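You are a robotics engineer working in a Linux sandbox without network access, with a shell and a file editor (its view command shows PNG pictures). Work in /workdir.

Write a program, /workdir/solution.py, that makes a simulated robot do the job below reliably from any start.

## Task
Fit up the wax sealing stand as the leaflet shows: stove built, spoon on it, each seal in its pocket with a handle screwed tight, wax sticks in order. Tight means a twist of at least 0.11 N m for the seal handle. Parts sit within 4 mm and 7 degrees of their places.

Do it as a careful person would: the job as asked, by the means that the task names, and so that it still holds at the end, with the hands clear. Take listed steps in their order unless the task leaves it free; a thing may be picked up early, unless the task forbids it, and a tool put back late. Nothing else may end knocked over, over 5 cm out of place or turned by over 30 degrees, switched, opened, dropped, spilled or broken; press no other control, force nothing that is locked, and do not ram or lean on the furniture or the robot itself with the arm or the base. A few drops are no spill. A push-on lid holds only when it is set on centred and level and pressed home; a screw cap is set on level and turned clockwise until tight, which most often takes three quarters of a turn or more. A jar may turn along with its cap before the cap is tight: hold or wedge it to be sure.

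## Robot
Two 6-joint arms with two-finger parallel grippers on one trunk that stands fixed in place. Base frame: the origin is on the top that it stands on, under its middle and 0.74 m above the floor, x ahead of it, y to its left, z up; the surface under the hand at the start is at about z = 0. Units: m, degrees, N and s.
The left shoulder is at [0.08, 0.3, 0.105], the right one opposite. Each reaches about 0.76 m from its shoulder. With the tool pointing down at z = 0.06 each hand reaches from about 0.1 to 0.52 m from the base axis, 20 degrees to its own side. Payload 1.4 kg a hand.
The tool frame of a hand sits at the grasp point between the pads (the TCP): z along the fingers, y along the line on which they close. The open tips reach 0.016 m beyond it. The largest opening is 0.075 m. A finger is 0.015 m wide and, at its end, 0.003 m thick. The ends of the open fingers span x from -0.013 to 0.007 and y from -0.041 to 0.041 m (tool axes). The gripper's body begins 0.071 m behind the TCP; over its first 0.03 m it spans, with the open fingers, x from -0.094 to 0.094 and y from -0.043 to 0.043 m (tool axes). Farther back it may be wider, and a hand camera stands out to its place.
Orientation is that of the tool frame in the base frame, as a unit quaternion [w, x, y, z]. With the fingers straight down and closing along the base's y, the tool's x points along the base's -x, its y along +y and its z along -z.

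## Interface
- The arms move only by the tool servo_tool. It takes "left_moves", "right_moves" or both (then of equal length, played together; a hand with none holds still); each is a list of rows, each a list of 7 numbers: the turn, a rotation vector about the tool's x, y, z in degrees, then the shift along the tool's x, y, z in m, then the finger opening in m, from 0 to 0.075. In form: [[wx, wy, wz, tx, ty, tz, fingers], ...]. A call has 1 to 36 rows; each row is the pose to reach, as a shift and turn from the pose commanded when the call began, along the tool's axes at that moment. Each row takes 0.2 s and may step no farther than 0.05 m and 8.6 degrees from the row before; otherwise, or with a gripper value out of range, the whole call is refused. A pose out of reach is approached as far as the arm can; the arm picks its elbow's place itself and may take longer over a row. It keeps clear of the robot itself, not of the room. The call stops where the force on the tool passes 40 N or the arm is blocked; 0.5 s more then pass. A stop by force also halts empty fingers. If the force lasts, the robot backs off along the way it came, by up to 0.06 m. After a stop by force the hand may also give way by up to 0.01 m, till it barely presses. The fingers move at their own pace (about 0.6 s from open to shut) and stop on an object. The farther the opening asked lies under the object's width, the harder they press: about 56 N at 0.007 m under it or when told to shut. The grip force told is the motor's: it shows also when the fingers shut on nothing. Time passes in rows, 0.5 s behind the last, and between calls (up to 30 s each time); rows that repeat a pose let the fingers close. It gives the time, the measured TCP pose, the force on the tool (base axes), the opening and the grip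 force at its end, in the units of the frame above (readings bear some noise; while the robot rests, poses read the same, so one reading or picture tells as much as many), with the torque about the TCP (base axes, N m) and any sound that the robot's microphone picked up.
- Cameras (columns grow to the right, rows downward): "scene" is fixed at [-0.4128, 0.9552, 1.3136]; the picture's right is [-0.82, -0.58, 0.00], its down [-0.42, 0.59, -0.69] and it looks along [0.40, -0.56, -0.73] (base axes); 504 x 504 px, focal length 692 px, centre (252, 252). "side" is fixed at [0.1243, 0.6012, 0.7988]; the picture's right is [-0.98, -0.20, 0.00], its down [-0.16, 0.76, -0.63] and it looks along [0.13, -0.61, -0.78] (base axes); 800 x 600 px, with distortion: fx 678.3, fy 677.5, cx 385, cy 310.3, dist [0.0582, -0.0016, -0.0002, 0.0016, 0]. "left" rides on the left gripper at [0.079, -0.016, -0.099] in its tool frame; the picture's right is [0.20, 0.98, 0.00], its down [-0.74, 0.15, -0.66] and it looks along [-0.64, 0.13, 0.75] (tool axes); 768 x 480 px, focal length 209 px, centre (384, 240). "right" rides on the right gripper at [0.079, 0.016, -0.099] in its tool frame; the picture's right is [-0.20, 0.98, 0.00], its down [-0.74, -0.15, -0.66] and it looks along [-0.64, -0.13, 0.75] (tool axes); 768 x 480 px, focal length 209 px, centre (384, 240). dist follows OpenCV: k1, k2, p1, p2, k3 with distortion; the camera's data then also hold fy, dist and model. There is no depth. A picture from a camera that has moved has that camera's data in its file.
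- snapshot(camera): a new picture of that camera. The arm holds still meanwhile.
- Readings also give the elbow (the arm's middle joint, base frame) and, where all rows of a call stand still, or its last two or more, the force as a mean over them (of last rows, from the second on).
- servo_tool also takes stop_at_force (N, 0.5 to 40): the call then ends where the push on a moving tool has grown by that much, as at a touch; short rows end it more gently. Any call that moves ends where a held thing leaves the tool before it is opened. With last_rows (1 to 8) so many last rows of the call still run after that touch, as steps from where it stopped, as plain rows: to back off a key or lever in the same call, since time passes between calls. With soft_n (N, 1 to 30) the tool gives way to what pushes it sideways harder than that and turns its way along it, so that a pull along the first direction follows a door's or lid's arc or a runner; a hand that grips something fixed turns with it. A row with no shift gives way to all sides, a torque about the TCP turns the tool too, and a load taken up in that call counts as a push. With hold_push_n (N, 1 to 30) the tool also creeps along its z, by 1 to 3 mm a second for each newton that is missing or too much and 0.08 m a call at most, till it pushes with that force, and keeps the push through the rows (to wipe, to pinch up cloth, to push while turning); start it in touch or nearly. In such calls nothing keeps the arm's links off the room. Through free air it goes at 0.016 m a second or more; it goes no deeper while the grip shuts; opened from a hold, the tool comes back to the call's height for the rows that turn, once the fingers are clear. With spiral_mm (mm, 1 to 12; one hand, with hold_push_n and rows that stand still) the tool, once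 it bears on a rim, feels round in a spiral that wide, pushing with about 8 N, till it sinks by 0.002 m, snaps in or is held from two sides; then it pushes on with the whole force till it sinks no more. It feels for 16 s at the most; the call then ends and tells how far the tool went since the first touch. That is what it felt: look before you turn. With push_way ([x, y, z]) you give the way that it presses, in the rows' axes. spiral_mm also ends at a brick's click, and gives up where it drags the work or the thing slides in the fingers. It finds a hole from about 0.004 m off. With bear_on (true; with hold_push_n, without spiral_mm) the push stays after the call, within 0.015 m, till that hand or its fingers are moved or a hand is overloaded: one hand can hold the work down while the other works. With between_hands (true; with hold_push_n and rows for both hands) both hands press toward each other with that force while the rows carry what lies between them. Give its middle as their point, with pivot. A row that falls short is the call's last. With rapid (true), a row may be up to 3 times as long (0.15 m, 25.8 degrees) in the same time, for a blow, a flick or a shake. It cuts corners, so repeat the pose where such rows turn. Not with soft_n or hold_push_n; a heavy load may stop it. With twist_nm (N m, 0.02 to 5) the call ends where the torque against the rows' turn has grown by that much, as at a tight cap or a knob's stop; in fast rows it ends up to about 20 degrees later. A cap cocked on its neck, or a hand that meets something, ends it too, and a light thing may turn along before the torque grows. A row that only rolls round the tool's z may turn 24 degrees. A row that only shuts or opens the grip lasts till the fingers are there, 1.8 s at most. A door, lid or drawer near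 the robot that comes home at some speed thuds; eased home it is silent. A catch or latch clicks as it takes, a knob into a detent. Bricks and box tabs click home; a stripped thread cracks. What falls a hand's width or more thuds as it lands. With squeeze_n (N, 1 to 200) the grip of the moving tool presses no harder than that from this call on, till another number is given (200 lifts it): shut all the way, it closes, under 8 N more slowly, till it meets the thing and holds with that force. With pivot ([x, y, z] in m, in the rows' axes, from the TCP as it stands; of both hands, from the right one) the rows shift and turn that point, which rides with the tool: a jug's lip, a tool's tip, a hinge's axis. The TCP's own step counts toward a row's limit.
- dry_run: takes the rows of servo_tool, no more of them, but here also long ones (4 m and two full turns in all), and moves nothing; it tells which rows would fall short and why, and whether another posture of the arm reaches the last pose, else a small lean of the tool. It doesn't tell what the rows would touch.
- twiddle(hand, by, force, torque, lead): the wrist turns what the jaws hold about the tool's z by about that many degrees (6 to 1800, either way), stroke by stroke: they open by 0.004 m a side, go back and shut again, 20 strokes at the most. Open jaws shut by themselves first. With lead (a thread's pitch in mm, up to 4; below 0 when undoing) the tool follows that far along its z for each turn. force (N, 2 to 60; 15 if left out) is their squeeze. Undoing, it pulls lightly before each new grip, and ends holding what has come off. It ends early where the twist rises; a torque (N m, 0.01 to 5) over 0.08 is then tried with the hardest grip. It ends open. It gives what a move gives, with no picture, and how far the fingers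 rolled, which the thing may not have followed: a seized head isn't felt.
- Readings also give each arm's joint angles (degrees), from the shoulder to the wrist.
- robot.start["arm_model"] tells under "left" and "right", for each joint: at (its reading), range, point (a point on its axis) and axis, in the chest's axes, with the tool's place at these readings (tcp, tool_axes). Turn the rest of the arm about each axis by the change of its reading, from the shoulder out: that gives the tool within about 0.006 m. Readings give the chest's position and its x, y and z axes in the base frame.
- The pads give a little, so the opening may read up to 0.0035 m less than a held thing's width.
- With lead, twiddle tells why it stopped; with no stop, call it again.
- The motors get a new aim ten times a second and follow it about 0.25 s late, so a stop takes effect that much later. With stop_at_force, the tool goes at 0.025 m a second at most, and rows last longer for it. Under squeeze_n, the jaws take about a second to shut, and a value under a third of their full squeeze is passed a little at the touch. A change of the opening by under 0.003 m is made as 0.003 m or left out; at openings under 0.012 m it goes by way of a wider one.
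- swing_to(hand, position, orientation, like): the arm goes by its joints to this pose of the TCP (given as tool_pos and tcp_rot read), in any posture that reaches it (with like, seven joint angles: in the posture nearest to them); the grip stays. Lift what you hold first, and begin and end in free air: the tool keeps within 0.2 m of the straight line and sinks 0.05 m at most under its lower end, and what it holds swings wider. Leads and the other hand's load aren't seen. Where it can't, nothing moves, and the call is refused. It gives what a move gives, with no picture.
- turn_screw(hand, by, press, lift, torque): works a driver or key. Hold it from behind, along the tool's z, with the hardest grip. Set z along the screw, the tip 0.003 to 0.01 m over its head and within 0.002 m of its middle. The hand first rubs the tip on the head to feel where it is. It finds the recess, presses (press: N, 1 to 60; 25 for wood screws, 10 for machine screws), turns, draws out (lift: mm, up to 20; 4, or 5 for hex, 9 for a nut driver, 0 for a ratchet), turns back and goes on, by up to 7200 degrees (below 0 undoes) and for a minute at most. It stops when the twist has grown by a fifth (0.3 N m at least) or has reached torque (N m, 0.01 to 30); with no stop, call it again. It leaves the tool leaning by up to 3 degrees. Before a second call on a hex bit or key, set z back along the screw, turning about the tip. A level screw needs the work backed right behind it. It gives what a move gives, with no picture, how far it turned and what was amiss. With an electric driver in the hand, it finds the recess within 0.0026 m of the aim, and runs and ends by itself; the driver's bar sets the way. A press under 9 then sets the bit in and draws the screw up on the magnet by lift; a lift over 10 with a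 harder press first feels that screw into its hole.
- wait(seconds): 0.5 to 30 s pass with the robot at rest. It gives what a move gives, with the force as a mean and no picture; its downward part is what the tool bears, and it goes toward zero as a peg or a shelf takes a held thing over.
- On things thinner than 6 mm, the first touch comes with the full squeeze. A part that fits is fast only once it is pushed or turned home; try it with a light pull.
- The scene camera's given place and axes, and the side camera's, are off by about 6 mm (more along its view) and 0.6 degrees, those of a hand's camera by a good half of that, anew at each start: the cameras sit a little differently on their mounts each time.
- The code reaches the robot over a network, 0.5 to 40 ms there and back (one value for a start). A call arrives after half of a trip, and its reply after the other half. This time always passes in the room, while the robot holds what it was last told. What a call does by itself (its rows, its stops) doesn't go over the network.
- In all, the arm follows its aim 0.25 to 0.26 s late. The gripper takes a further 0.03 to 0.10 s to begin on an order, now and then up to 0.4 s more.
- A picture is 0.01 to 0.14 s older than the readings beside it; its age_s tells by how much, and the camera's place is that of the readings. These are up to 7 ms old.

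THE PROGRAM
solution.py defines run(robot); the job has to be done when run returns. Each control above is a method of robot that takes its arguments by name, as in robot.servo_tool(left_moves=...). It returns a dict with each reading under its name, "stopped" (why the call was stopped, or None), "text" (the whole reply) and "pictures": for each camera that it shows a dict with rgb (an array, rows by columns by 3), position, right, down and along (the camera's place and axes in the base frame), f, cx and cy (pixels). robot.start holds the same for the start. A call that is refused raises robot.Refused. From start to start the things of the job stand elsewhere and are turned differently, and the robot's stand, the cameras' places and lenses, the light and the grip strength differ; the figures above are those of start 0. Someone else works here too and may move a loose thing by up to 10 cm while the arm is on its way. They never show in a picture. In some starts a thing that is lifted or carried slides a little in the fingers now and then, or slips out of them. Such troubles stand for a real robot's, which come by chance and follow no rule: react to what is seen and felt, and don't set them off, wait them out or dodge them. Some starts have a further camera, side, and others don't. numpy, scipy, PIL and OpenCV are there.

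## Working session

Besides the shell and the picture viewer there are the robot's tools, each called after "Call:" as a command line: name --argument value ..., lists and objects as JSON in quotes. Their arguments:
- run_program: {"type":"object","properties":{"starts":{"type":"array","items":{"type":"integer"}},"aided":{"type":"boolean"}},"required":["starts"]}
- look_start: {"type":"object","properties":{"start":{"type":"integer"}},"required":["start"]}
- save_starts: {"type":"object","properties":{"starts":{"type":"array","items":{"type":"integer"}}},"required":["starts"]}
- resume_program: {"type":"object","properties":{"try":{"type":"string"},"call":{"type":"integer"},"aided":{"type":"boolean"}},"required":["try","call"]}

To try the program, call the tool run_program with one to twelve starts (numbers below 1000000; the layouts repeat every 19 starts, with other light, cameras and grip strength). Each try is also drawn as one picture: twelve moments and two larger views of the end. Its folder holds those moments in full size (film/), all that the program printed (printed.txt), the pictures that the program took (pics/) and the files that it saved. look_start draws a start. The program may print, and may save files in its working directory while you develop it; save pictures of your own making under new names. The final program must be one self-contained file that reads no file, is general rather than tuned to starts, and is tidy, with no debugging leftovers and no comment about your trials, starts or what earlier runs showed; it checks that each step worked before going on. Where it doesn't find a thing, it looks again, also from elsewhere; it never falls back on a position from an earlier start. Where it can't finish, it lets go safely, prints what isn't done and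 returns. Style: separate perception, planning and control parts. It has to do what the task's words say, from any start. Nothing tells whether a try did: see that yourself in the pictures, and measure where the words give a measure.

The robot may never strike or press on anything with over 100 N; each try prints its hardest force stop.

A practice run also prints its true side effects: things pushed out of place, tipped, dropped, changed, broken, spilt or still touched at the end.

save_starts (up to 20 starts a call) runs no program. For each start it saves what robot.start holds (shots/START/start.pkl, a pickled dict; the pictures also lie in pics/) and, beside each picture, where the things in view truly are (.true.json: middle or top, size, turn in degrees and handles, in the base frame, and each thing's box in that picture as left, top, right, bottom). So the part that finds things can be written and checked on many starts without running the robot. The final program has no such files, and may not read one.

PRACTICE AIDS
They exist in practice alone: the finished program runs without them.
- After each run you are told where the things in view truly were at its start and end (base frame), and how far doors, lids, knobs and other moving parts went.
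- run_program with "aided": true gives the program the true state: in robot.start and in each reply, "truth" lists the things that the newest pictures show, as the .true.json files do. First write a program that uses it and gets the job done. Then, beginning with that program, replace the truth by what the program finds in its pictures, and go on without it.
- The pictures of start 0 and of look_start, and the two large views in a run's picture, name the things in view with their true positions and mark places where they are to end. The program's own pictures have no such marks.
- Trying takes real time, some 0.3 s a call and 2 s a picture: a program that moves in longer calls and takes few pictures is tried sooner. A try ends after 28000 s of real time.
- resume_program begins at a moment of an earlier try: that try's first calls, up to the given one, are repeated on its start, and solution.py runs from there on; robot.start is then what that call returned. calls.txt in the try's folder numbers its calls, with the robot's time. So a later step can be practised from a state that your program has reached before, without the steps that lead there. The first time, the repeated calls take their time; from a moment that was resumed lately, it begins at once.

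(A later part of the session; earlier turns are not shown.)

```bash
cd /workdir && cat src/70_skills.py
```

```text
def ramp(*stages):
    """A stroke through stages, each a tool pose, a force, and the number of rows that lead to it."""
    stroke = [stages[0][:2]]
    for (start, before, _), (end, after, rows) in zip(stages, stages[1:]):
        stroke += [(nudged(start, gap(end, start) * share), before + (after - before) * share)
                   for share in np.arange(1, rows + 1) / rows]
    return stroke


class Worker:
    """The two arms, the first at work and the second parked, and what they can do with a part."""

    PUSH = 2.0  # N: enough to feel a part into its seat, too little to shove the stand
    EMPTY = 0.003  # the opening under which the fingers hold nothing
    TWIST = 0.17  # N m over the free twist: a handle is tight, with a margin for the reading
    SCREW_SQUEEZE = 25  # N: the pads slip before a thread is overloaded
    # How far from its last place a part is sought, how far beyond the board, and from what distance.
    SEARCHES = (0.13, 0.05, 0.28), (0.24, 0.09, 0.24), (np.inf, 0.05, 0.31), (np.inf, 0.13, 0.23)

    def __init__(self, robot, scene):
        self.scene = scene
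        self.arms = [Arm(robot, side, scene) for side in ('right', 'left')]
        self.expect_parked()

    # ---- getting about

    def expect_parked(self):
        for arm, other in self.arms, self.arms[::-1]:
            arm.kinematics.other = other.kinematics.capsules(other.kinematics.parked)

    def park(self, arm):
        if np.abs(arm.kinematics.parked - arm.joints).max() > rad(5):
            arm.follow(plan_route(arm, arm.kinematics.parked, arm.fingers, Relief(self.scene.bodies())))

    def use(self, arm):
        if arm is not self.arms[0]:
            self.park(self.arms[0])
            self.arms.reverse()

    def withdraw(self):
        self.park(self.arms[0])

    def get_bearings(self):
        """Have each arm find the stand and calibrate itself on it; returns the pictures taken."""
        pictures = []
        for arm in self.arms:
            arm.follow(joint_steps(arm.joints, arm.kinematics.rest - rad([0, 16, -6, 0, 0, 0])))
        for arm in self.arms[::-1]:
            side = np.sign(arm.kinematics.base[1])

            def move(x, y, z, roll, pitch):
                yaw = heading(np.array([x, side * y]) - arm.calibration.state[:2]) + side * rad(roll)
                arm.follow(joint_steps(arm.joints, arm.path_of(tool_pose((x, side * y, z), yaw, rad(pitch)))))

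            for view in (-0.06, 0.13, 0.17, 10, 10), (-0.09, 0.05, 0.18, 20, 15), (-0.08, 0.2, 0.18, -20, 15):
                move(*view)
                if arm.find_stand():
                    break
            else:
                raise Trouble('the stand is not in sight')
            for view in (-0.05, 0.05, 0.15, 40, 25), (-0.11, 0.08, 0.15, -20, 10), (-0.04, 0.11, 0.15, 10, 25):
                move(*view)
                pictures.append(arm.look())
            self.scene.robot = frame(np.r_[arm.calibration.state[:2] - arm.kinematics.base, 0])
            if arm is not self.arms[0]:
                self.park(arm)
        return pictures

    # ---- looking around

    def survey(self, points, distance, times, pictures=(), least=1):
        """Add to pictures till each point is seen so many times, from different sides and within a distance."""
        lookouts = Lookouts(self.arms, points, distance, Relief(self.scene.bodies()))
        pictures = [picture for picture in pictures if picture.located]
        for picture in pictures:
            lookouts.note(picture)
        while len(pictures) < 30 and (lookout := lookouts.next(self.arms[0], times, least)):
            arm, tool = lookout
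            try:
                self.use(arm)
                arm.fingers = FULL_OPENING
                arm.travel(tool)
            except Refusal:
                continue
            if arm.look().located:
                pictures.append(arm.picture)
                lookouts.note(arm.picture)
        log(' survey', len(points), distance, len(pictures), (lookouts.counts < times).sum())
        return pictures

    def review(self, parts):
        """Look afresh at some parts, and at where the lost ones were; returns the pictures."""
        known = [part for part in parts if part.pose is not None and not self.scene.covered(part)]
        points = [carry(self.scene.pose(part), part.kind.middle) for part in known]
        points += [carry(part.last, part.kind.middle) for part in self.scene.parts if part.last is not None]
        pictures = self.survey(np.array(points), 0.24, 2) if points else []
        for part in known if pictures else ():
            self.scene.track(part, pictures)
        return pictures

    def seek(self, parts, pictures=()):
        """Look for those of some parts that are lost: near where they were, then everywhere."""
        for radius, margin, distance in self.SEARCHES:
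            lost, points = [part for part in parts if part.pose is None], self.scene.ground(margin)
            lasts = np.reshape([part.last[:2, 3] for part in lost if part.last is not None], (-1, 1, 2))
            apart = np.linalg.norm(points[:, :2] - lasts, axis=2).min(0, initial=np.inf)
            if lost and (apart <= radius).any():
                pictures = self.survey(points[apart <= radius], distance, 1, pictures, 2)
                if pictures:
                    Finder(self.scene, pictures).find(lost)
                log(' seek', radius, [(p.kind.name, p.pose is not None and (carry(p.pose, p.kind.middle) * 1e3).round(), p.pose is not None and true_at(p, self.scene)) for p in lost])
                pictures = ()
        for part in parts:
            part.last = None

    # ---- taking, holding and letting go

    def pick(self, part, plan):
        arm, pictures, planned = plan.arm, [], part.pose
        self.use(arm)
        arm.fingers = min(plan.width + 2 * plan.room, FULL_OPENING)
        arm.travel(backed(part.pose @ plan.grasp, HOVER))
        for height in (HOVER, 0.012, 0, 0, 0):
            if pictures:
                arm.line(backed(part.pose @ plan.grasp, height))
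            pictures.append(arm.look())
            part.pose = planned
            self.scene.track(part, pictures)
            if part.pose is None:
                raise Trouble(f'the {part.kind.name} is not where it was')
            miss = gap(arm.tool, backed(part.pose @ plan.grasp, height))
            log('  pick', height, fmt(miss), pictures[-1].counts)
            if height == 0 and np.linalg.norm(miss[:3]) < 0.0016:
                break
        if np.linalg.norm(miss[:3]) > 0.006:
            raise Trouble(f'the hand does not get to the {part.kind.name}')
        arm.grip(0, part.kind.squeeze)
        # The pads centre the part between them and square it up.
        pose = inv(arm.tool) @ part.pose
        gripped = pose @ plan.grasp
        pose = shifted(turned(pose, turn_between(gripped[:3, 1], Y), gripped[:3, 3]), -gripped[1, 3] * Y)
        arm.load, part.pose = Load(part, pose, pose, arm.opening), None
        log('  gripped', arm.opening, plan.width)
        if not -0.0045 < arm.opening - plan.width < 0.002:
            self.let_go(arm)
            raise Trouble(f'the {part.kind.name} is not gripped as planned')
        arm.line(backed(arm.tool, 0.008), backed(arm.tool, HOVER), step=0.008)
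        self.regard(arm, arm.look())

    def fit_load(self, arm, views, tries):
        """Fit the held part to pictures, given with their cameras' poses in the tool."""
        screens = [(shape, inv(arm.tool) @ pose) for shape, pose in self.scene.screens(arm.held)]
        return fit_in_hand(arm.load.part.kind, arm.load.known, views, screens, tries)

    def regard(self, arm, picture, tries=20):
        """See by the hand's own camera whether the held part has slid."""
        load = arm.load
        if arm.opening < self.EMPTY:
            raise Trouble(f'the {load.part.kind.name} has slipped out')
        kept, best = self.fit_load(arm, [(picture, picture.mount)], tries)
        fit = best if best.support > kept.support + 0.06 else kept
        slide = np.linalg.norm(carry(fit.pose - load.known, load.part.kind.shape.corners), axis=1).max()
        load.doubtful |= slide > 0.002 or (tries > 0 and fit.support < 0.3) or abs(arm.opening - load.opening) > 0.0015
        log('   in hand', fmt(gap(fit.pose, load.known)), fit.count, '%.2f %.2f' % (kept.support, best.support), '%.1f' % (slide * 1e3), arm.opening, 'DOUBT' * int(load.doubtful), true_held(arm, kept.pose))
        load.pose, load.opening = kept.pose, arm.opening

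    def witness(self, arm):
        """Have the other arm look at the held part from the side: the hand's own camera cannot tell how far it slid."""
        other, load, views = self.arms[1], arm.load, [(arm.picture, arm.picture.mount)]
        other.kinematics.other, other.fingers = arm.kinematics.capsules(arm.joints), FULL_OPENING
        load.part.pose = arm.held
        for tool in plan_side_views(other, arm, Relief(self.scene.bodies()))[:20:4]:
            try:
                other.travel(tool)
            except Refusal:
                continue
            picture = other.look()
            camera = inv(arm.tool) @ picture.pose
            hulls = [on_finger(hull, np.sign(camera[1, 3]), arm.opening) for hull in FINGER_HULLS] + [BODY_HULL]
            picture.leave_out(carry(arm.tool, hull) for hull in hulls)
            if picture.located:
                views.append((picture, camera))
                break
        self.park(other)
        self.expect_parked()
        load.part.pose = None
        kept, best = self.fit_load(arm, views, 60)
        fit = best if best.support > kept.support + 0.1 / len(views) ** 2 else kept
        log('   WITNESS', len(views), (views[-1][1][:3, 3] * 1e3).round(), fmt(gap(fit.pose, load.known)), fit.count, '%.2f %.2f' % (kept.support, best.support), true_held(arm, fit.pose))
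        load.pose, load.known, load.doubtful = fit.pose, fit.pose, False
        if fit.support < 0.25:
            raise Trouble(f'it is not clear how the {load.part.kind.name} sits in the hand')

    def let_go(self, arm):
        """Open the fingers and back off; the part counts as lost. Returns pictures of where it was let go."""
        self.scene.lose(arm.load.part, arm.held)
        arm.load = None
        arm.grip(max(arm.opening, 0.008) + 0.002 + 2 * FINGER_ROOM)
        beside = arm.look()
        self.back_off(arm)
        return [beside, arm.look()]

    @staticmethod
    def back_off(arm):
        for height in (HOVER, 0.02, 0.01):
            try:
                return arm.line(backed(arm.tool, height), step=0.008)
            except Refusal:
                continue

    def set_down(self, arm, target):
        """Put the held part on the board at a pose."""
        arm.travel(backed(target @ inv(arm.load.pose), 0.015))
        self.regard(arm, arm.look())
        tool = target @ inv(arm.load.pose)
        stroke = ramp((arm.tool, 0 * Z, 0), (shifted(tool, 0.003 * Z), 0 * Z, 3), (tool, -Z, 3), (tool, 0 * Z, 1))
        arm.press(stroke, 0 * Z)
        part = arm.load.part
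        self.let_go(arm)
        self.seek([part], self.review([]))

    def free_hands(self):
        """Get the working hand clear and empty, and the other arm parked."""
        arm = self.arms[0]
        self.park(self.arms[1])
        self.expect_parked()
        if arm.load:
            arm.load.part.pose = None
            arm.grip(0, arm.load.part.kind.squeeze)
            if arm.opening < self.EMPTY:
                self.scene.lose(arm.load.part, self.scene.dropped(arm.load.part.kind, arm.held))
                arm.load = None
        if not arm.load and arm.fingers == 0:
            arm.grip(arm.opening + 2 * FINGER_ROOM)
        if arm.tool[2, 3] < 0.14:
            self.back_off(arm)
        if arm.load:
            self.set_down(arm, plan_aside(arm, Relief(self.scene.bodies())))

    def recover(self, place):
        """After trouble at a place: free the hands, see what has become of the parts around, and seek the lost ones."""
        self.scene.landmarks.doubt_stand(0.002)
        for arm in self.arms:
            arm.calibration.doubt_base(0.001)
        self.free_hands()
        pictures = self.review([part for part in self.scene.parts if part.pose is not None
                                and np.linalg.norm(self.scene.pose(part)[:2, 3] - place[:2]) < 0.12])
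        self.seek([part for part in self.scene.parts if part.last is not None], pictures)

    # ---- fitting

    def insert(self, arm, seat, turn):
        """Feel the held part into its seat: leaning, so that its low edge dips in, sliding it home, then upright.
        Returns whether it went all the way down."""
        def tool(ahead, height, lean):
            return feeling_pose(self.scene.stand @ seat.pose @ turn, seat, lead, ahead, height, lean) @ inv(load.pose)

        def depth():
            return gap(tool(0, 0, 0), arm.tool)[2]

        load, back, push = arm.load, -0.002 * bool(seat.tilt), -self.PUSH * Z
        clear = 0.003 + np.abs(np.sin(seat.tilt)) * np.abs(load.part.kind.shape.solids[0].rings[0]).max()
        for attempt in range(5):
            leads = plan_lead(arm, seat, self.scene.stand @ seat.pose @ turn, Relief(self.scene.bodies()))
            lead = leads[attempt % len(leads)]
            (arm.line if attempt else arm.travel)(tool(back, clear + 0.008 + 0.006 * load.doubtful, 1))
            self.regard(arm, arm.look())
            if load.doubtful or FORCE_WITNESS:
                self.witness(arm)
            miss = arm.settle(lambda: tool(back, clear, 1), 0.0016 if seat.tilt else 0.001)
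            self.regard(arm, arm.picture, 0)
            log('  hover', deg(heading(lead)).round(), fmt(gap(arm.tool, tool(back, clear, 1))), arm.picture.counts, self.scene.landmarks.stand * 1e3)
            load.doubtful |= miss > 0.004
            if load.doubtful:
                continue
            slide, foot = self.PUSH * lead * bool(seat.tilt), load.pose[:3, 3]
            stages = [(arm.tool, 0 * Z, 0), (tool(back, 0, 1), 0 * Z, 2), (tool(back, 0, 1), push, 2)]
            if seat.tilt:
                stages += [(tool(0.0005, -0.001, 1), push + slide, 6), (tool(0.0005, -0.003, 0), push + slide / 3, 6)]
            arm.press(ramp(*stages, (tool(0, -min(seat.depth, 0.006), 0), push, 3)), foot)
            self.scene.landmarks.doubt_stand(0.001)
            self.regard(arm, arm.look(), 0)
            log('  felt', fmt(gap(arm.tool, tool(0, 0, 0))), arm.force, self.scene.landmarks.stand * 1e3)
            if depth() > 0.0025:
                for harder in (1, 2.5):
                    rows = 2 + int((seat.depth - depth()) / 0.004)
                    arm.press(ramp((arm.tool, push, 0), (tool(0, -seat.depth, 0), harder * push, max(rows, 2))), foot)
                    self.regard(arm, arm.look(), 0)
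                    log('  down', fmt(gap(arm.tool, tool(0, 0, 0))), arm.force, self.scene.landmarks.stand * 1e3)
                    if depth() > seat.depth - 0.0025:
                        break
                arm.press(ramp((arm.tool, push, 0), (arm.tool, 0 * Z, 2)), foot)
                return depth() > seat.depth - 0.0035 and not load.doubtful
            arm.press(ramp((arm.tool, push, 0), (arm.tool, 0 * Z, 1), (shifted(arm.tool, 0.008 * Z), 0 * Z, 3)), foot)
            load.doubtful = True
        raise Trouble(f'the {load.part.kind.name} does not go in')

    def place(self, arm, seat, turn):
        """Leave the held part in a seat, and see that it sits there."""
        part = arm.load.part
        home, pictures = self.insert(arm, seat, turn), self.let_go(arm)
        if home:
            part.pose, part.last = self.scene.stand @ seat.pose @ turn, None
            self.scene.accept(part, seat)
            self.scene.track(part, pictures)
        if not part.seat:
            self.seek([part], self.review([]))
            if not self.scene.accept(part, seat):
                raise Trouble(f'the {part.kind.name} does not sit in its place')
        log('  seated', home, true_at(part, self.scene))

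    def tighten(self, handle):
        """Screw a handle down stroke by stroke till one meets the twist; squeeze harder if the pads slip early."""
        arm, arc = plan_strokes(self.arms, self.scene.pose(handle), Relief(self.scene.bodies([handle])))
        if arm is None:
            raise Impasse('no arm can turn the handle')
        self.use(arm)
        opening = arm.fingers = 0.026 + 2 * STROKE_ROOM
        arm.travel(backed(self.scene.pose(handle) @ arc[0], 0.02))
        arm.look()
        log('  strokes', arm.side, len(arc), deg(arm.path_of(self.scene.pose(handle) @ arc[[0, -1]])).round().tolist())
        arm.settle(lambda: self.scene.pose(handle) @ arc[0], 0.0025)
        bulb, bottom = carry(inv(arc[0]), 0.055 * Z), handle.seat.pose[2, 3] - handle.seat.thread
        share, turned_by, twist, firm, free = (len(arc) - 1) / STROKE_STEPS, 0, 0, 0, []
        while turned_by < 6 and firm < 6 and twist < self.TWIST:
            if turned_by:
                arm.follow(arm.path_of(self.scene.pose(handle) @ arc[-2::-1]))
                arm.look()
            miss = gap(arm.tool, self.scene.pose(handle) @ arc[0])  # DEV
            arm.grip(0, self.SCREW_SQUEEZE * 1.2 ** max(firm - 1, 0))
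            if not 0.021 < arm.opening < 0.028:
                raise Trouble('the handle is not gripped as planned')
            arm.press([(tool, -self.PUSH * Z) for tool in self.scene.pose(handle) @ arc], bulb)
            twist = arm.moment[2] - np.median(free or 0)
            firm = firm + 1 if twist > self.TWIST / 2 else 0
            free += [arm.moment[2]] * (not firm)
            log('   stroke', '%.2f' % turned_by, fmt(miss), arm.opening, '%.2f' % twist, self.scene.landmarks.stand * 1e3, true_at(handle, self.scene))
            arm.grip(opening)
            self.scene.landmarks.doubt_stand(0.0003)
            turned_by, handle.pose[2, 3] = turned_by + share, max(bottom, handle.pose[2, 3] - share * THREAD_PITCH)
        beside = arm.look()
        self.back_off(arm)
        self.scene.track(handle, [beside, arm.look()])
        handle.tight = twist >= self.TWIST and handle.seat is not None and handle.pose[2, 3] < bottom + 0.0025
        if not handle.tight:
            raise Trouble('the handle does not screw down tight')
```

```bash
cd /workdir && cat src/10_things.py
```

```text
# =========================================================================================== the things of the job

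STAND_AHEAD = np.array([0.38, 0.0])  # in the robot's frame: where the search for the stand begins
BOARD_TOP, STAND_TOP, RACK_TOP = 0.009, 0.039, 0.025
BOARD = rectangle(0.165, 0.38) + [-0.06, 0]
TABLE = rectangle(0.32, 0.53) + [-0.06, 0]  # as much of it as matters
STAND = rectangle(0.068, 0.14)
GRID = 0.02
STOVE = np.array([0.025, 0.04])
TRIPOD = ring(0.0265, count=3, start=rad(-90))
STICK_HOLES = {'red': np.array([-0.044, 0.112]), 'green': np.array([-0.044, 0.072]), 'blue': np.array([-0.044, 0.032])}
POCKETS = {'square': np.array([0.036, -0.04]), 'hexagon': np.array([0.036, -0.106]), 'oval': np.array([-0.032, -0.073])}
SEAL_FACES = {'square': rectangle(0.011), 'hexagon': ring(0.0145, count=6, start=rad(30)),
              'oval': ring(0.01, 0.0165, 20)}
OPENINGS = ([ring(0.0195) + STOVE] + [1.03 * SEAL_FACES[name] + POCKETS[name] for name in POCKETS]
            + [ring(0.0042, count=8) + STOVE + hole for hole in TRIPOD]
            + [rectangle(0.0058) + hole for hole in STICK_HOLES.values()])
RACK_XS, LEG_RACK_Y, STICK_RACK_Y = (-0.03, 0.015, 0.06), 0.2, 0.265
RACKS = [rectangle(0.058, 0.0131) + [0.015, y] for y in (LEG_RACK_Y, STICK_RACK_Y)]
LYING = frame(rotation=spin(Y, np.pi / 2))

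STAND_SHAPE = Shape(prism(STAND, BOARD_TOP, STAND_TOP),
                    prism(ring(0.003, count=8) + [0.025, 0.12], STAND_TOP, 0.077),
                    prism(rectangle(0.011, 0.003) + [0.025, 0.12], 0.077, 0.083),
                    *[prism(rectangle(0.002, 0.003) + [x, 0.12], 0.083, 0.093) for x in (0.016, 0.034)])
FITTINGS_SHAPE = Shape(prism(rectangle(0.015, 0.008) + [-0.145, 0.1], 0, 0.015),
                       *[prism(rack, 0, RACK_TOP) for rack in RACKS],
                       *[prism(ring(0.003, count=6) + [x, -0.27], 0, 0.016) for x in (-0.06, 0, 0.06)])
BOARD_SHAPE = Shape(prism(BOARD, 0, BOARD_TOP), *FITTINGS_SHAPE.solids)
BOARD_LABEL = rectangle(0.02, 0.06) + [-0.205, 0.305]
LEAFLET_FOOT, LEAFLET_TOP, LEAFLET_BACK = np.array([0.12, 0, 0]), np.array([0.272, 0, 0.265]), 0.32
LEAFLET_WIDTH, LEAFLET_PLAY, LEAFLET_DRAWING = 0.42, 0.07, np.array([-0.172, -0.032])  # the dark view from above, in y
UNSEEN_SHAPE = Shape(prism(TABLE, 0, 0.036), prism(rectangle(0.058, 0.045) + [0.015, 0.233], 0, 0.1))
SURROUNDS_SHAPE = Shape(*[prism(rectangle(0.5, 0.05) + [-0.1, y], 0, 0.6) for y in (-0.63, 0.63)])  # never looked at
ROBOT_SHAPE = Shape(prism(ring(0.06, count=12), 0, 0.07), prism(ring(0.03, count=8), 0, 0.5),
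                    *[prism(rectangle(0.045, 0.1) + [0.06, y], 0, 0.02) for y in (-0.3, 0.3)],
                    *[prism(ring(0.06, count=8) + [0.065, y], 0, 0.15) for y in (-0.3, 0.3)])


def leaflet_shape(width):
    rows = np.linspace(LEAFLET_FOOT, LEAFLET_TOP, 40)
    return Shape(Solid([at_height(rectangle((LEAFLET_BACK - x) / 2, width / 2) + [(LEAFLET_BACK + x) / 2, 0], z)
                        for x, _, z in rows]))


# Colours against the board's, as the logarithms of red over green, green, and blue over green: means and spreads.
COLOURS = {'board': ([0, 0, 0], [0.06, 0.35, 0.06]), 'white': ([0.24, 0.45, -0.21], [0.06, 0.3, 0.08]),
           'walnut': ([0.49, -0.66, -0.37], [0.08, 0.35, 0.1]), 'brass': ([0.5, -0.2, -0.93], [0.16, 0.5, 0.28]),
           'copper': ([0.78, -0.5, -0.59], [0.2, 0.6, 0.19]), 'beech': ([0.45, 0.1, -0.48], [0.08, 0.3, 0.1]),
           'black': ([0.2, -0.75, -0.1], [0.06, 0.35, 0.06]), 'maroon': ([0.85, -0.75, -0.15], [0.18, 0.3, 0.09]),
           'red': ([1.34, -0.98, -0.14], [0.25, 0.35, 0.13]), 'green': ([-0.4, -0.51, -0.49], [0.26, 0.3, 0.12]),
           'blue': ([-0.15, -0.51, 0.43], [0.19, 0.3, 0.14])}
AKIN = [{'red', 'maroon'}, {'copper', 'beech'}, {'copper', 'brass'}]  # easily taken for each other
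TINT = {name: number for number, name in enumerate([*COLOURS, 'rim', 'hidden'])}

FULL_OPENING = 0.075
# A fingertip's outline as the hand camera sees it, and the finger's hull: tool x, distance outward of the pad, tool z.
FINGER_OUTLINE = 1e-3 * np.array([[-22.6, -0.4, -6.9], [-3.5, -0.9, 13.9], [6.5, -0.5, 14.9], [7.5, 1.7, 14.2],
                                  [7.6, 6.4, -12.5], [7.7, 16.3, -36.5]])
FINGER_HULLS = [1e-3 * np.array([[-3.5, 0, 14.5], [7.5, 0, 14.8], [7.5, 1.8, 14.4], [7.6, 6.4, -12.5], [7.6, 0, -12.5],
                                 [-27, 0, -12.5]]),
                1e-3 * np.array([[7.6, 6.4, -12.5], [7.6, 0, -12.5], [-27, 0, -12.5], [8, 0, -66], [8, 30, -66],
                                 [-70, 0, -66], [-70, 30, -66]])]
BODY_HULL = np.array(list(itertools.product((-0.08, 0.0), (-0.06, 0.06), (-0.064, -0.1))))


def on_finger(points, side, opening):
    return np.c_[points[:, 0], side * (points[:, 1] + opening / 2), points[:, 2]]


def finger_points(depths):
    """Points on a finger's pad and on its back, at depths along the tool's z."""
    knots = [-0.066, -0.0365, -0.0125, 0.015]
    points = []
    for z in depths:
        rear = np.interp(z, knots, [-0.07, -0.047, -0.027, -0.0035])
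        thick = np.interp(z, knots, [0.03, 0.0163, 0.0064, 0.002])
        points += [(x, w, z) for x in np.linspace(rear, 0.0076, int((0.0076 - rear) / 0.007) + 2) for w in (0, thick)]
    return np.array(points)


def block_points(low, high, step=0.02):
    axes = [np.linspace(a, b, int((b - a) / step) + 2) for a, b in zip(low, high)]
    points = np.array(list(itertools.product(*axes)))
    return points[((points == low) | (points == high)).any(1)]


FINGER = finger_points([0.015, 0.01, 0.004, -0.003, -0.0125, -0.023, -0.0365, -0.05])
HAND = np.vstack([block_points([-0.09, -0.052, -0.1], [0.008, 0.052, -0.068]),
                  block_points([-0.074, -0.03, -0.19], [-0.014, 0.03, -0.12], 0.035),
                  block_points([0.068, -0.03, -0.128], [0.105, 0.03, -0.088], 0.025)])
WRIST = block_points([-0.03, -0.03, -0.03], [0.08, 0.03, 0.1], 0.04)
# Balls (x, y, z, radius) that the robot keeps clear of its own body: the camera, the gripper's body, the fingers.
HAND_BALLS = np.array([(0.088, 0, -0.107, 0.03)]
                      + [(x, y, -0.08, 0.03) for x in (-0.085, -0.04, 0.005) for y in (-0.045, 0, 0.045)]
                      + [(x, side * y, z, 0.005) for side in (-1, 1)
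                         for x, y, z in [(0.005, 0.04, 0.012), (0.008, 0.05, -0.03), (-0.03, 0.045, -0.02)]])


@dataclass
class Grasps:
    tools: np.ndarray  # tool poses in the part's frame
    widths: np.ndarray
    costs: np.ndarray

    def __add__(self, other):
        return Grasps(*(np.concatenate(pair) for pair in zip(vars(self).values(), vars(other).values())))

    def __getitem__(self, index):
        return Grasps(self.tools[index], self.widths[index], self.costs[index])


def pinches(places, width, reach, rise, pitches=range(-20, 41, 10), cost=0.0):
    """Grasps at places whose y is the closing line and whose z is up. The fingertips come down to reach under a place,
    and the pads bear up to rise over it."""
    pad = finger_points(np.linspace(0.015, -0.03, 46))[::2]
    tools = []
    for pitch in rad(pitches):
        points = carry(tool_pose((0, 0, 0), 0, pitch), pad)
        bearing = points[points[:, 2] <= points[:, 2].min() + reach + rise]
        tools.append(tool_pose((-bearing[:, 0].mean(), 0, -reach - points[:, 2].min()), 0, pitch))
    tools = (np.reshape(places, (-1, 1, 4, 4)) @ np.array(tools)).reshape(-1, 4, 4)
    return Grasps(tools, np.full(len(tools), width), np.full(len(tools), cost))


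ROUND = 24  # so many turns stand for all turns of a round part


def turns(count, start=0.0):
    return frame(rotation=spin(Z, start + np.arange(count) * 2 * np.pi / count))


def raised(z):
    return frame((0, 0, z))


def sideways(count, start=0.0):
    """Places on a part that lies on its side, either way round."""
    return turns(count, start)[:, None] @ inv(LYING) @ turns(2)


@dataclass(eq=False)
class Kind:
    """A kind of part. Its frame lies at the middle of its foot, as it stands in the finished stand."""
    name: str
    shape: Shape
    symmetry: np.ndarray  # turns that leave it looking the same
    grasps: Grasps
    rests: np.ndarray     # its poses on level ground, the usual one first
    spots: np.ndarray     # points in it, each with the tint that shows there
    squeeze: float = 55
    rack: float = None    # the y of the rack in which it is stored
    roller: np.ndarray = None  # a point on the axis along its x about which it can roll between the pads

    @cached_property
    def middle(self):
        return carry(self.symmetry, (self.shape.corners.min(0) + self.shape.corners.max(0)) / 2).mean(0)

    @cached_property
    def reach(self):
        """How far it stands out from each axis through its middle."""
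        return np.linalg.norm(np.cross((self.shape.corners - self.middle)[:, None], np.eye(3)), axis=2).max(0)

    @property
    def stores(self):
        return frame(np.reshape([(x, self.rack, BOARD_TOP) for x in RACK_XS if self.rack], (-1, 3)))

    def nearest_up(self, poses):
        """The direction in the part that points up in the level rest nearest to each pose."""
        ups = poses[..., 2, :3]
        if len(self.symmetry) == ROUND:
            rests = carry(frame(rotation=spin(Z, heading(ups))), np.abs(self.rests[:, 2, :3]))
        else:
            rests = (self.rests[:, None] @ self.symmetry)[..., 2, :3].reshape(-1, 3) + 0 * ups[..., None, :]
        nearest = np.sum(rests * ups[..., None, :], -1).argmax(-1)
        return np.take_along_axis(rests, nearest[..., None, None], -2)[..., 0, :]

    def doubt(self, pose, shift, turn):
        """The covariance of a pose, from spreads of the middle (m) and of the turns about it (degrees)."""
        return doubt(shift, turn, lever=pose[:3, :3] @ self.middle)

    def lean(self, poses):
        """How far poses are tilted out of a level rest."""
        return angle_between(poses[..., 2, :3], self.nearest_up(poses))

    def aligned(self, pose, like):
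        """Of the poses in which it looks as it does in one, the nearest to another."""
        turn = inv(pose) @ like
        angle = np.arctan2(turn[1, 0] - turn[0, 1], turn[0, 0] + turn[1, 1])
        left = 0 if len(self.symmetry) == ROUND else wrap(angle, 2 * np.pi / len(self.symmetry))
        return pose @ frame(rotation=spin(Z, angle - left))

    def near(self, pose, other, shift, turn):
        """Whether two poses agree within a shift of the middle and a turn in degrees."""
        miss = gap(self.aligned(pose, other) @ frame(self.middle), other @ frame(self.middle))
        return np.linalg.norm(miss[:3]) < shift and np.linalg.norm(miss[3:]) < rad(turn)


def resting(shape, *tilts):
    """Poses on the ground z = 0 with the middle over the origin, for turns given as rotation vectors in degrees."""
    middle, rotations = (shape.corners.min(0) + shape.corners.max(0)) / 2, rot(rad(tilts))
    return np.array([frame(np.r_[-(turn @ middle)[:2], -(shape.corners @ turn[2]).min()], turn) for turn in rotations])


def spots(**groups):
    return np.vstack([np.c_[points, np.full(len(points), TINT[colour])] for colour, points in groups.items()])


def hoops(*profile, count=4):
    """Points on rings, given as pairs of height and radius."""
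    return np.vstack([at_height(ring(radius, count=count, start=k), z) for k, (z, radius) in enumerate(profile)])


def tea_light():
    shape = Shape(lathe([(0, 0.019), (0.0148, 0.019)], count=28))
    return Kind('tea light', shape, turns(ROUND), pinches(raised(0.0128) @ turns(ROUND), 0.038, 0.004, 0.002),
                resting(shape, (0, 0, 0)), spots(white=hoops((0.0145, 0.0155), (0.0145, 0.008), count=7),
                                                 rim=hoops((0.0148, 0.0187), count=16)), squeeze=15)


def stove_leg():
    shape = Shape(lathe([(0, 0.004), (0.061, 0.004)], count=12),
                  lathe([(0.061, 0.0023), (0.065, 0.002), (0.069, 0.0005)], count=8))
    grasps = (pinches(raised(0.05) @ turns(ROUND), 0.008, 0.01, 0.01, range(0, 41, 10))
              + pinches(raised(0.048) @ sideways(ROUND), 0.008, 0.0032, 0.002, range(-40, 1, 10), 0.5))
    return Kind('stove leg', shape, turns(ROUND), grasps, resting(shape, (0, 90, 0), (0, 0, 0)),
                spots(brass=np.outer(np.linspace(0.003, 0.06, 16), Z)), rack=LEG_RACK_Y)


def stove_plate():
    corners = np.vstack([corner + 0.0077 * ring(1, count=12, start=heading(corner) - rad(60))[:5] for corner in TRIPOD])
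    holes = [ring(0.0132)] + [ring(0.0027, count=8) + corner for corner in TRIPOD]
    shape = Shape(prism(corners, 0, 0.008, [(at_height(hole, 0.008), 1) for hole in holes]))
    across = turns(3)[:, None] @ frame((0, -0.0066, 0.004)) @ turns(2)
    return Kind('stove plate', shape, turns(3), pinches(across, 0.055, 0.0032, 0.004, range(-10, 31, 10)),
                resting(shape, (0, 0, 0)), spots(black=at_height(along_edges(0.88 * corners, 0.009)[0], 0.006)))


def seal(name, count, width, start):
    face = SEAL_FACES[name]
    shape = Shape(prism(face, 0, 0.018), lathe([(0.018, 0.003), (0.027, 0.003)], count=10))
    grasps = (pinches(raised(0.014) @ turns(count, start), width, 0.004, 0.004)
              + pinches(raised(0.023) @ turns(ROUND), 0.006, 0.004, 0.004, range(-10, 31, 10), 0.6)
              + pinches(raised(0.012) @ sideways(count), np.ptp(face[:, 1]), 0.004, 0.004, range(-50, -19, 10), 1))
    inner = along_edges(0.8 * face, 0.009)[0][::3 if name == 'oval' else 1]
    return Kind(f'{name} seal', shape, turns(count), grasps, resting(shape, (0, 0, 0), (0, 90, 0)),
                spots(brass=np.vstack([at_height(inner, 0.003), at_height(inner, 0.016), 0.021 * Z, 0.025 * Z])))


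def seal_handle():
    profile = [(14, 7), (19, 6), (26, 6.7), (36, 8.9), (45, 11.6), (51, 12.9), (57, 13.1), (62.5, 12),
               (67.5, 9.2), (70.6, 4)]
    shape = Shape(lathe([(0, 0.008), (0.014, 0.008)], [(at_height(ring(0.004, count=10), 0), -1)], 16),
                  lathe(1e-3 * np.array(profile), count=16))
    grasps = (pinches(raised(0.055) @ turns(ROUND), 0.026, 0.008, 0.004, range(0, 41, 10))
              + pinches(raised(0.055) @ sideways(ROUND), 0.026, 0.008, 0.004, range(-40, 41, 10))
              + pinches(raised(0.055) @ sideways(ROUND), 0.026, 0.0035, 0.004, range(-40, 41, 10), 2)
              + pinches(raised(0.007) @ sideways(ROUND), 0.016, 0.005, 0.004, range(-40, 41, 10), 2))
    return Kind('seal handle', shape, turns(ROUND), grasps, resting(shape, (0, 84.5, 0), (0, 0, 0)),
                spots(brass=hoops((0.003, 0.005), (0.01, 0.005)),
                      maroon=hoops((0.02, 0.004), (0.032, 0.006), (0.044, 0.009), (0.055, 0.01), (0.066, 0.006))))


def melting_spoon():
    shape = Shape(lathe([(0, 0.004), (0.006, 0.0086), (0.012, 0.0107)]),
                  lathe([(0.012, 0.017), (0.0135, 0.017)], [(at_height(ring(0.0114), 0.0135), 1)]),
                  prism(rectangle(0.015, 0.0025) + [0.03, 0], 0.012, 0.0135),
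                  lathe([(0.045, 0.0048), (0.048, 0.006), (0.098, 0.006), (0.102, 0.0036)], count=12,
                        pose=raised(0.0117) @ LYING))
    along = frame([(x, 0, 0.0117) for x in (0.056, 0.064)])[:, None, None]
    rolls = frame(rotation=spin(X, rad(np.arange(-40, 41, 10))))[:, None]
    places = along @ rolls @ turns(2)
    grasps = pinches(places, 0.012, 0.005, 0.002) + pinches(places, 0.012, 0.003, 0.002, cost=1)
    copper = np.vstack([hoops((0.013, 0.014), count=10), [(x, 0, 0.013) for x in (0.022, 0.03, 0.038)]])
    beech = carry(raised(0.0117) @ LYING, hoops(*[(z, 0.003) for z in np.linspace(0.049, 0.098, 7)], count=2))
    return Kind('melting spoon', shape, turns(1), grasps, resting(shape, (0, 3.4, 0)),
                spots(copper=copper, beech=beech), roller=0.0117 * Z)


def wax_stick(colour):
    shape = Shape(prism(rectangle(0.0053), 0, 0.09))
    grasps = (pinches(raised(0.076) @ turns(4), 0.011, 0.01, 0.01, range(0, 41, 10))
              + pinches(raised(0.07) @ sideways(4), 0.011, 0.0045, 0.003, range(-40, 1, 10), 0.5))
    wax = np.vstack([at_height(rectangle(0.004), z) for z in np.linspace(0.02, 0.087, 5)])
    return Kind(f'{colour} wax stick', shape, turns(4), grasps, resting(shape, (0, 90, 0), (0, 0, 0)),
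                spots(**{colour: wax}), squeeze=25, rack=STICK_RACK_Y)


TEA_LIGHT, LEG, PLATE, HANDLE, SPOON = tea_light(), stove_leg(), stove_plate(), seal_handle(), melting_spoon()
SEALS = {'square': seal('square', 4, 0.022, 0), 'hexagon': seal('hexagon', 6, 0.025, rad(30)),
         'oval': seal('oval', 2, 0.02, rad(90))}
STICKS = {colour: wax_stick(colour) for colour in STICK_HOLES}


class Trouble(Exception):
    """A step did not go as planned."""


class Refusal(Trouble):
    """A move was not begun."""


class Impasse(Trouble):
    """A step could not be planned."""


@dataclass(eq=False)
class Seat:
    """A part's place in the stand's frame, and the way into it."""
    kind: Kind
    pose: np.ndarray
    depth: float         # how far the part sinks from the first touch on
    tilt: float = 0.0    # the lean at which its leading edge is slid home; negative where it goes over a stud
    leads: tuple = tuple(range(0, 360, 30))  # the directions in which it can be slid, in degrees
    thread: float = 0.0  # how far it is then screwed down
    covers: tuple = ()   # the seats that have to be filled first

    @property
    def doubt(self):
        return self.kind.doubt(self.pose, [0.0008, 0.0008, 0.0008 + self.thread / 4], [1.2, 1.2, 2])

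    def snapped(self, pose):
        """The pose in this seat that a pose comes close to; None if there is none."""
        exact = self.kind.aligned(shifted(self.pose, np.clip(pose[2, 3] - self.pose[2, 3], -self.thread, 0) * Z), pose)
        return exact if self.kind.near(pose, exact, 0.003, 5.5) else None


@dataclass(eq=False)
class Part:
    kind: Kind
    pose: np.ndarray = None   # in the cell, or in the stand's frame if it has a seat; None while it is held or lost
    doubt: np.ndarray = None  # that pose's covariance
    seat: Seat = None
    last: np.ndarray = None   # its pose in the cell when it was lost
    tight: bool = False


def sunk(kind, place, depth, tilt, *leads):
    return Seat(kind, frame((*place, STAND_TOP - depth)), depth, rad(tilt), *leads)


DIAGONALS = (45, 135, 225, 315)
THREAD_PITCH = 0.001


def leaflet_order():
    """The seats in the order in which the leaflet fills them; of the legs, the far one comes first."""
    stove = [sunk(TEA_LIGHT, STOVE, 0.006, 5)] + [sunk(LEG, STOVE + hole, 0.0195, 10) for hole in TRIPOD[[1, 0, 2]]]
    plate = Seat(PLATE, frame((*STOVE, 0.0808)), 0.008, covers=tuple(stove))
    seals = [sunk(SEALS[name], POCKETS[name], 0.0078, 8, leads)
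             for name, leads in [('square', DIAGONALS), ('hexagon', range(30, 360, 60)), ('oval', (90, 270))]]
    handles = [Seat(HANDLE, seat.pose @ raised(0.0222), 0.0048, -rad(8), thread=0.004, covers=(seat,))
               for seat in seals]
    spoon = Seat(SPOON, frame((*STOVE, 0.0778), spin(X, rad(1.5)) @ spin(Z, np.pi / 2)), 0.011, covers=(plate,))
    sticks = [sunk(STICKS[colour], hole, 0.02, 8, DIAGONALS) for colour, hole in STICK_HOLES.items()]
    return [*stove, plate, *seals, *handles, spoon, *sticks]


SEATS = leaflet_order()
```

```bash
cd /workdir && cat src/45_plan.py
```

```text
class Relief:
    """The height of everything over the table, widened by a series of margins."""

    CORNER, SIZE = np.array([-0.6, -0.7]), np.array([1000, 1400])  # a pixel is a millimetre
    MARGINS = np.array([0, 1, 2, 3, 4, 6, 9, 13, 20])

    def __init__(self, bodies):
        pieces = [carry(pose, solid.rings[k:k + 2].reshape(-1, 3)) for shape, pose in bodies
                  for solid in shape.solids for k in range(len(solid.rings) - 1)]
        heights = np.zeros(self.SIZE, np.float32)
        for piece in sorted(pieces, key=lambda piece: piece[:, 2].max()):
            hull = cv2.convexHull((16000 * (piece[:, :2] - self.CORNER)[:, ::-1]).astype(np.int32))
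            cv2.fillConvexPoly(heights, hull, float(piece[:, 2].max()), shift=4)
        layers = []
        for margin in range(self.MARGINS[-1] + 1):
            if margin in self.MARGINS:
                layers.append(heights)
            brush = cv2.getStructuringElement(cv2.MORPH_RECT if margin % 2 else cv2.MORPH_CROSS, (3, 3))
            heights = cv2.dilate(heights, brush)
        self.layers = np.stack(layers, -1)

    def clearance(self, points, drop=0.0):
        """How far each set of points, lowered by drop, is sideways from whatever is higher; negative inside things."""
        index = np.clip((1000 * (points[..., :2] - self.CORNER)).round().astype(int), 0, self.SIZE - 1)
        free = self.layers[index[..., 0], index[..., 1]] <= points[..., 2:] - drop
        return 1e-3 * np.r_[-1, self.MARGINS][free.all(-2).sum(-1)]

    def tightness(self, tools, links, openings, drop=0.0, wanted=0.0):
        """How hemmed in the hand is: 0 with room to spare, 1 in touch."""
        fingers = np.concatenate([on_finger(FINGER, side, 0) + side * np.multiply.outer(openings, Y / 2)[..., None, :]
                                  for side in (-1, 1)], -2)
        fingers = carry(tools, fingers)
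        tips = np.tile(FINGER[:, 2] > -0.005, 2)
        groups = [(fingers[:, tips], -0.0005, 0.006), (fingers[:, ~tips], 0.0, 0.009),
                  (carry(tools, HAND), 0.006, 0.02), (carry(links, WRIST), 0.01, 0.02)]
        grazing = 0.4 * (self.clearance(fingers[:, tips], drop + 0.003) < 0)
        return np.max([grazing] + [1 - self.clearance(points, low + drop) / max(room, wanted)
                                   for points, low, room in groups], 0)


def backed(tools, distance):
    """Tool poses drawn back upward, in the plane of the pads."""
    closing = tools[..., :3, 1]
    return shifted(tools, distance * unit(Z - closing * closing[..., 2:]))


def rate(arm, tools, openings, relief, drop=0.0):
    """The cost of each tool pose for an arm; infinite where it is out of reach or too tight."""
    shape, tools = tools.shape[:-2], tools.reshape(-1, 4, 4)
    openings = np.broadcast_to(openings, shape).ravel()
    joints, links = arm.calibration.joints_for(tools)
    costs = np.full(len(tools), np.inf)
    for chunk in np.array_split(np.flatnonzero(arm.kinematics.room(joints) > rad(3)), len(tools) // 500 + 1):
        tightness = relief.tightness(tools[chunk], links[chunk], openings[chunk], drop)
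        strain = arm.kinematics.strain(joints[chunk])
        costs[chunk] = np.where((tightness < 0.7) & (strain < 4), 4 * tightness ** 2 + strain, np.inf)
    return costs.reshape(shape)


def joint_steps(start, end):
    count = int(np.abs((end - start) / rad([4, 4, 4, 6, 6, 7])).max()) + 1
    return np.linspace(start, end, count + 1)[1:]


def plan_route(arm, goal, opening, relief):
    """A path of joint vectors to a goal: up, across and down, high enough to pass over everything."""
    kinematics = arm.kinematics
    lowest = carry(arm.load.pose, arm.load.part.kind.shape.corners) if arm.load else [0.016 * Z]

    def cost(start, end, crossing):
        joints = np.linspace(start, end, 2 * len(joint_steps(start, end)) + 1)
        if kinematics.room(joints).min() < min(0, kinematics.room(arm.joints)):
            return np.inf
        tools = arm.calibration.predict(joints, 0)
        links, corners = arm.calibration.joints_for(tools)[1], carry(tools, lowest)
        total = 0.015 * len(joints) + 0.3 * kinematics.crowding(joints).sum()
        for drop, wanted, weight in [(0.0, 0.006, 20), (0.02, 0.02, 2)][:1 + crossing]:
            tightness = relief.tightness(tools, links, opening, drop, wanted)
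            total += weight * np.sum(np.maximum(tightness, 1 - relief.clearance(corners, drop) / wanted) ** 4)
        far = np.linalg.norm(tools[0, :2, 3] - tools[-1, :2, 3]) > 0.03
        return total + crossing * far * 100 * np.clip(STAND_TOP + 0.01 - corners[..., 2].min(-1), 0, None).sum()

    lifts = [(0, 0)] + [(rise, pull * rise) for rise in (0.025, 0.05, 0.09, 0.14) for pull in (0, 0.6)]
    ups, downs = ([(cost(end, top, False), top) for top in (kinematics.lifted(end, *lift) for lift in lifts)
                   if np.isfinite(top).all()] for end in (arm.joints, goal))
    best, path = np.inf, None
    pairs = sorted(itertools.product(ups, downs), key=lambda pair: pair[0][0] + pair[1][0])
    for (rising, up), (sinking, down) in pairs:
        total = rising + sinking + cost(up, down, True) if rising + sinking < best else np.inf
        if total < best:
            best, path = total, np.vstack([joint_steps(arm.joints, up), joint_steps(up, down), joint_steps(down, goal)])
    if path is None:
        raise Refusal('there is no free way for the arm')
    if best > 8: log('   route cost %.1f' % best)
    return path


HOVER, FINGER_ROOM = 0.03, 0.006


@dataclass
class Plan:
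    cost: float
    arm: 'Arm'
    grasp: np.ndarray   # the tool's pose in the part
    width: float
    room: float         # beside each finger on the way in
    target: np.ndarray  # the part's pose at the end


def rate_grasps(arm, tools, widths, relief, room=FINGER_ROOM, hover=HOVER):
    """The cost of gripping or letting go at tool poses, with the way in from above."""
    above = arm.calibration.joints_for(backed(tools, hover))[0]
    usable = (arm.kinematics.room(above) > rad(2)) & (np.abs(tools[..., 2, 1]) < 0.7)
    costs = np.where(usable, 3 * tools[..., 2, 1] ** 2, np.inf)
    costs[usable] += rate(arm, tools[usable], np.broadcast_to(widths, usable.shape)[usable] + 2 * room, relief)
    costs[np.isfinite(costs)] += arm.kinematics.strain(above[np.isfinite(costs)])
    return costs


def plan_move(arms, kind, pose, targets, relief):
    """The best arm, grasp and target to take a part from its pose to one of the targets; None if there is none."""
    plans = []
    for arm, (room, cost) in itertools.product(arms, [(FINGER_ROOM, 0), (FINGER_ROOM / 2, 1.5)]):
        taking = rate_grasps(arm, pose @ kind.grasps.tools, kind.grasps.widths, relief, room) + kind.grasps.costs + cost
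        usable = taking < min([plan.cost for plan in plans], default=np.inf)
        grasps = kind.grasps[usable]
        costs = taking[usable] + rate_grasps(arm, targets[:, None] @ grasps.tools, grasps.widths, relief)
        if np.isfinite(costs).any():
            target, k = np.unravel_index(costs.argmin(), costs.shape)
            plans.append(Plan(costs.min(), arm, grasps.tools[k], grasps.widths[k], room, targets[target]))
    return min(plans, key=lambda plan: plan.cost, default=None)


def free_places(kind, rests, relief):
    """Poses on free spots of the board, for a part that rests in one of some ways."""
    spots = frame([(x, y, BOARD_TOP) for x in np.arange(-0.18, 0.07, 0.04) for y in np.arange(-0.34, 0.35, 0.04)])
    places = (spots[:, None, None] @ turns(12)[:, None] @ rests).reshape(-1, 4, 4)
    corners = carry(places, kind.shape.corners) * [1, 1, 0]
    on_board = ((corners[..., :2] < BOARD[0]) & (corners[..., :2] > BOARD[2])).all((1, 2))
    return places[on_board & (relief.clearance(corners + 0.012 * Z) >= 0.02)]


def plan_aside(arm, relief):
    """A pose near by at which the held part can be put down, resting as usual if it can."""
    kind, grasp = arm.load.part.kind, inv(arm.load.pose)
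    for rest in kind.rests:
        upward = (rest @ kind.symmetry @ grasp)[:, 2]
        places = free_places(kind, rest @ kind.symmetry[[np.argmin(np.abs(upward[:, 1]) + upward[:, 2])]], relief)
        distances = np.linalg.norm((places - arm.held)[:, :2, 3], axis=1)
        costs = rate_grasps(arm, places @ grasp, arm.opening, relief) + 3 * distances
        if np.isfinite(costs).any():
            return places[costs.argmin()]
    raise Trouble(f'there is no place to put the {kind.name} down')


def plan_staging(arms, kind, pose, targets, relief):
    """A move to a free spot on the board from which the part can go to a target; None if there is none."""
    spots = free_places(kind, kind.rests[:1], relief)
    onward = np.full(len(spots), np.inf)
    for arm in arms:
        setting = rate_grasps(arm, targets[:, None] @ kind.grasps.tools, kind.grasps.widths, relief).min(0)
        upward = (kind.rests[0] @ kind.grasps.tools)[:, 2, 2] < -0.5
        grasps, setting = kind.grasps[np.isfinite(setting) & upward], setting[np.isfinite(setting) & upward]
        taking = rate_grasps(arm, spots[:, None] @ grasps.tools, grasps.widths, relief)
        onward = np.minimum(onward, (taking + setting + grasps.costs).min(1, initial=np.inf))
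    order = np.argsort(onward)[:np.isfinite(onward).sum()]
    for count in (20, 100, 500):
        places = (spots[order[:count], None] @ kind.symmetry).reshape(-1, 4, 4)
        plan = plan_move(arms, kind, pose, places, relief) if len(places) else None
        if plan:
            return plan
    return None


def plan_lead(arm, seat, target, relief):
    """The direction in which the held part is best slid into its seat."""
    leads = carry(frame(rotation=(arm.scene.stand @ seat.pose)[:3, :3]), spin(Z, rad(seat.leads))[:, :, 0])
    tools = np.array([feeling_pose(target, seat, lead, 0, 0, 1) for lead in leads]) @ inv(arm.load.pose)
    costs = rate(arm, np.stack([tools, shifted(tools, 0.012 * Z)]), arm.opening, relief).sum(0)
    return leads[np.argsort(costs)[:max(1, np.isfinite(costs).sum())]]


def feeling_pose(target, seat, lead, ahead, height, lean):
    """The part's pose at the mouth of its seat: ahead along the lead, at a height, and at a share of its tilt."""
    mouth = target[:3, 3] + (seat.depth + height) * Z + ahead * lead
    return frame(mouth, rot(np.cross(Z, lead) * seat.tilt * lean) @ target[:3, :3])


def camera_stations(arm):
    """Tool poses all over an arm's side of the table."""
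    grid = itertools.product(rad(np.arange(-90, 91, 15)), np.arange(0.12, 0.45, 0.06), (0.06, 0.1, 0.15),
                             rad(np.arange(-100, 101, 25)), rad([-15, 0, 15, 30]))
    azimuths, radii, heights, rolls, pitches = np.transpose(list(grid))
    places = np.c_[arm.calibration.state[:2] + radii[:, None] * spin(Z, azimuths)[:, :2, 0], heights]
    return tool_pose(places, azimuths, pitches) @ frame(rotation=spin(Z, rolls))


def plan_side_views(arm, holder, relief):
    """Tool poses from which an arm sees the part in the holder's hand along the closing line, the best first."""
    tools, middle = camera_stations(arm), carry(holder.held, holder.load.part.kind.middle)
    eyes, pixels = carry(tools, arm.mount[:3, 3]), arm.blank.project(middle[None], tools @ arm.mount)[:, 0]
    balls = HAND_BALLS[HAND_BALLS[:, 3] > 0.01]
    hidden = (off_line(carry(holder.tool, balls[:, :3]), middle, eyes[:, None]) < balls[:, 3] + 0.01).any(1)
    merits = np.abs(unit(eyes - middle) @ holder.tool[:3, 1]) / np.linalg.norm(eyes - middle, axis=1)
    in_view = arm.blank.within(cv2.erode(arm.blank.free, np.ones((91, 91)), borderValue=0), pixels)
    usable = (merits > 1.5) & ~hidden & in_view
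    tools, eyes, merits = tools[usable], eyes[usable], merits[usable]
    for shape, place in holder.scene.screens(holder.held, [holder.load.part]):
        feet = np.broadcast_to((inv(place) @ holder.held)[:3, 3], eyes.shape)
        merits[shape.crosses(feet, carry(inv(place), eyes))] /= 3
    merits -= 0.5 * rate(arm, tools, FULL_OPENING, relief, 0.025)
    merits[~(arm.kinematics.elbow_room(arm.calibration.joints_for(tools)[0]) > 0.02)] = -np.inf
    return tools[np.argsort(-merits)[:np.isfinite(merits).sum()]]


class Lookouts:
    """The tool poses from which the arms can take pictures, and which of some points each would show."""

    def __init__(self, arms, points, distance, relief):
        self.points, self.distance, columns = points, distance, []
        for arm in arms:
            tools = camera_stations(arm)
            tools = tools[(np.linalg.norm(tools[:, None, :2, 3] - points[:, :2], axis=2) < 0.15).any(1)]
            costs = rate(arm, tools, FULL_OPENING, relief, 0.025)
            tools, costs = tools[np.isfinite(costs)], costs[np.isfinite(costs)]
            columns.append((np.full(len(tools), arm), tools, costs, arm.calibration.joints_for(tools)[0],
                            carry(tools, arm.mount[:3, 3]), arm.blank.shows(points, distance, tools @ arm.mount)))
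        self.arms, self.tools, self.costs, self.joints, self.eyes, self.fresh = map(np.concatenate, zip(*columns))
        self.counts = np.zeros(len(points))

    def note(self, picture):
        """Count what a picture shows; from about the same side it need not be seen again."""
        shown = np.flatnonzero(picture.shows(self.points, self.distance))
        self.counts[shown] += 1
        apart = angle_between(self.eyes[:, None] - self.points[shown], picture.pose[:3, 3] - self.points[shown])
        self.fresh[:, shown] &= apart > rad(17)

    def next(self, arm, times, least):
        """The arm and pose that show the most of what is not yet seen so many times, for the least effort."""
        gains = self.fresh @ np.clip(times - self.counts, 0, None)
        effort = 1 + self.costs + np.where(self.arms == arm, np.abs(self.joints - arm.joints).max(1), 6)
        if gains.max(initial=0) < least:
            return None
        best = np.argmax(np.where(gains >= least, gains / effort, 0))
        self.fresh[best] = False
        return self.arms[best], self.tools[best]


STROKE_STEPS = 64  # to a full turn
STROKE_ROOM = 0.01  # beside each finger on the way back


def plan_strokes(arms, axis, relief):
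    """The arm and the longest clockwise arc of tool poses around a handle that stands at the pose axis."""
    best = (0, None, None)
    grasps = pinches(raised(0.055), 0.026, 0.008, 0.004, (10, 20, 30, 40))
    for arm, grasp in itertools.product(arms, grasps.tools):
        back = heading(arm.calibration.state[:2] - axis[:2, 3]) - heading(axis[:3, 0])
        tools = axis @ turns(STROKE_STEPS, back)[::-1] @ grasp
        costs = rate_grasps(arm, tools, 0.026, relief, STROKE_ROOM, 0.02)
        for first, count in itertools.product(range(STROKE_STEPS), range(7, 29)):
            arc = np.arange(first, min(first + count, STROKE_STEPS))
            merit = len(arc) - 4 * costs[arc].mean()
            if best[1] is None and np.isfinite(merit) or merit > best[0] and best[1]:
                best = (merit, arm, inv(axis) @ tools[arc])
    return best[1:]
```

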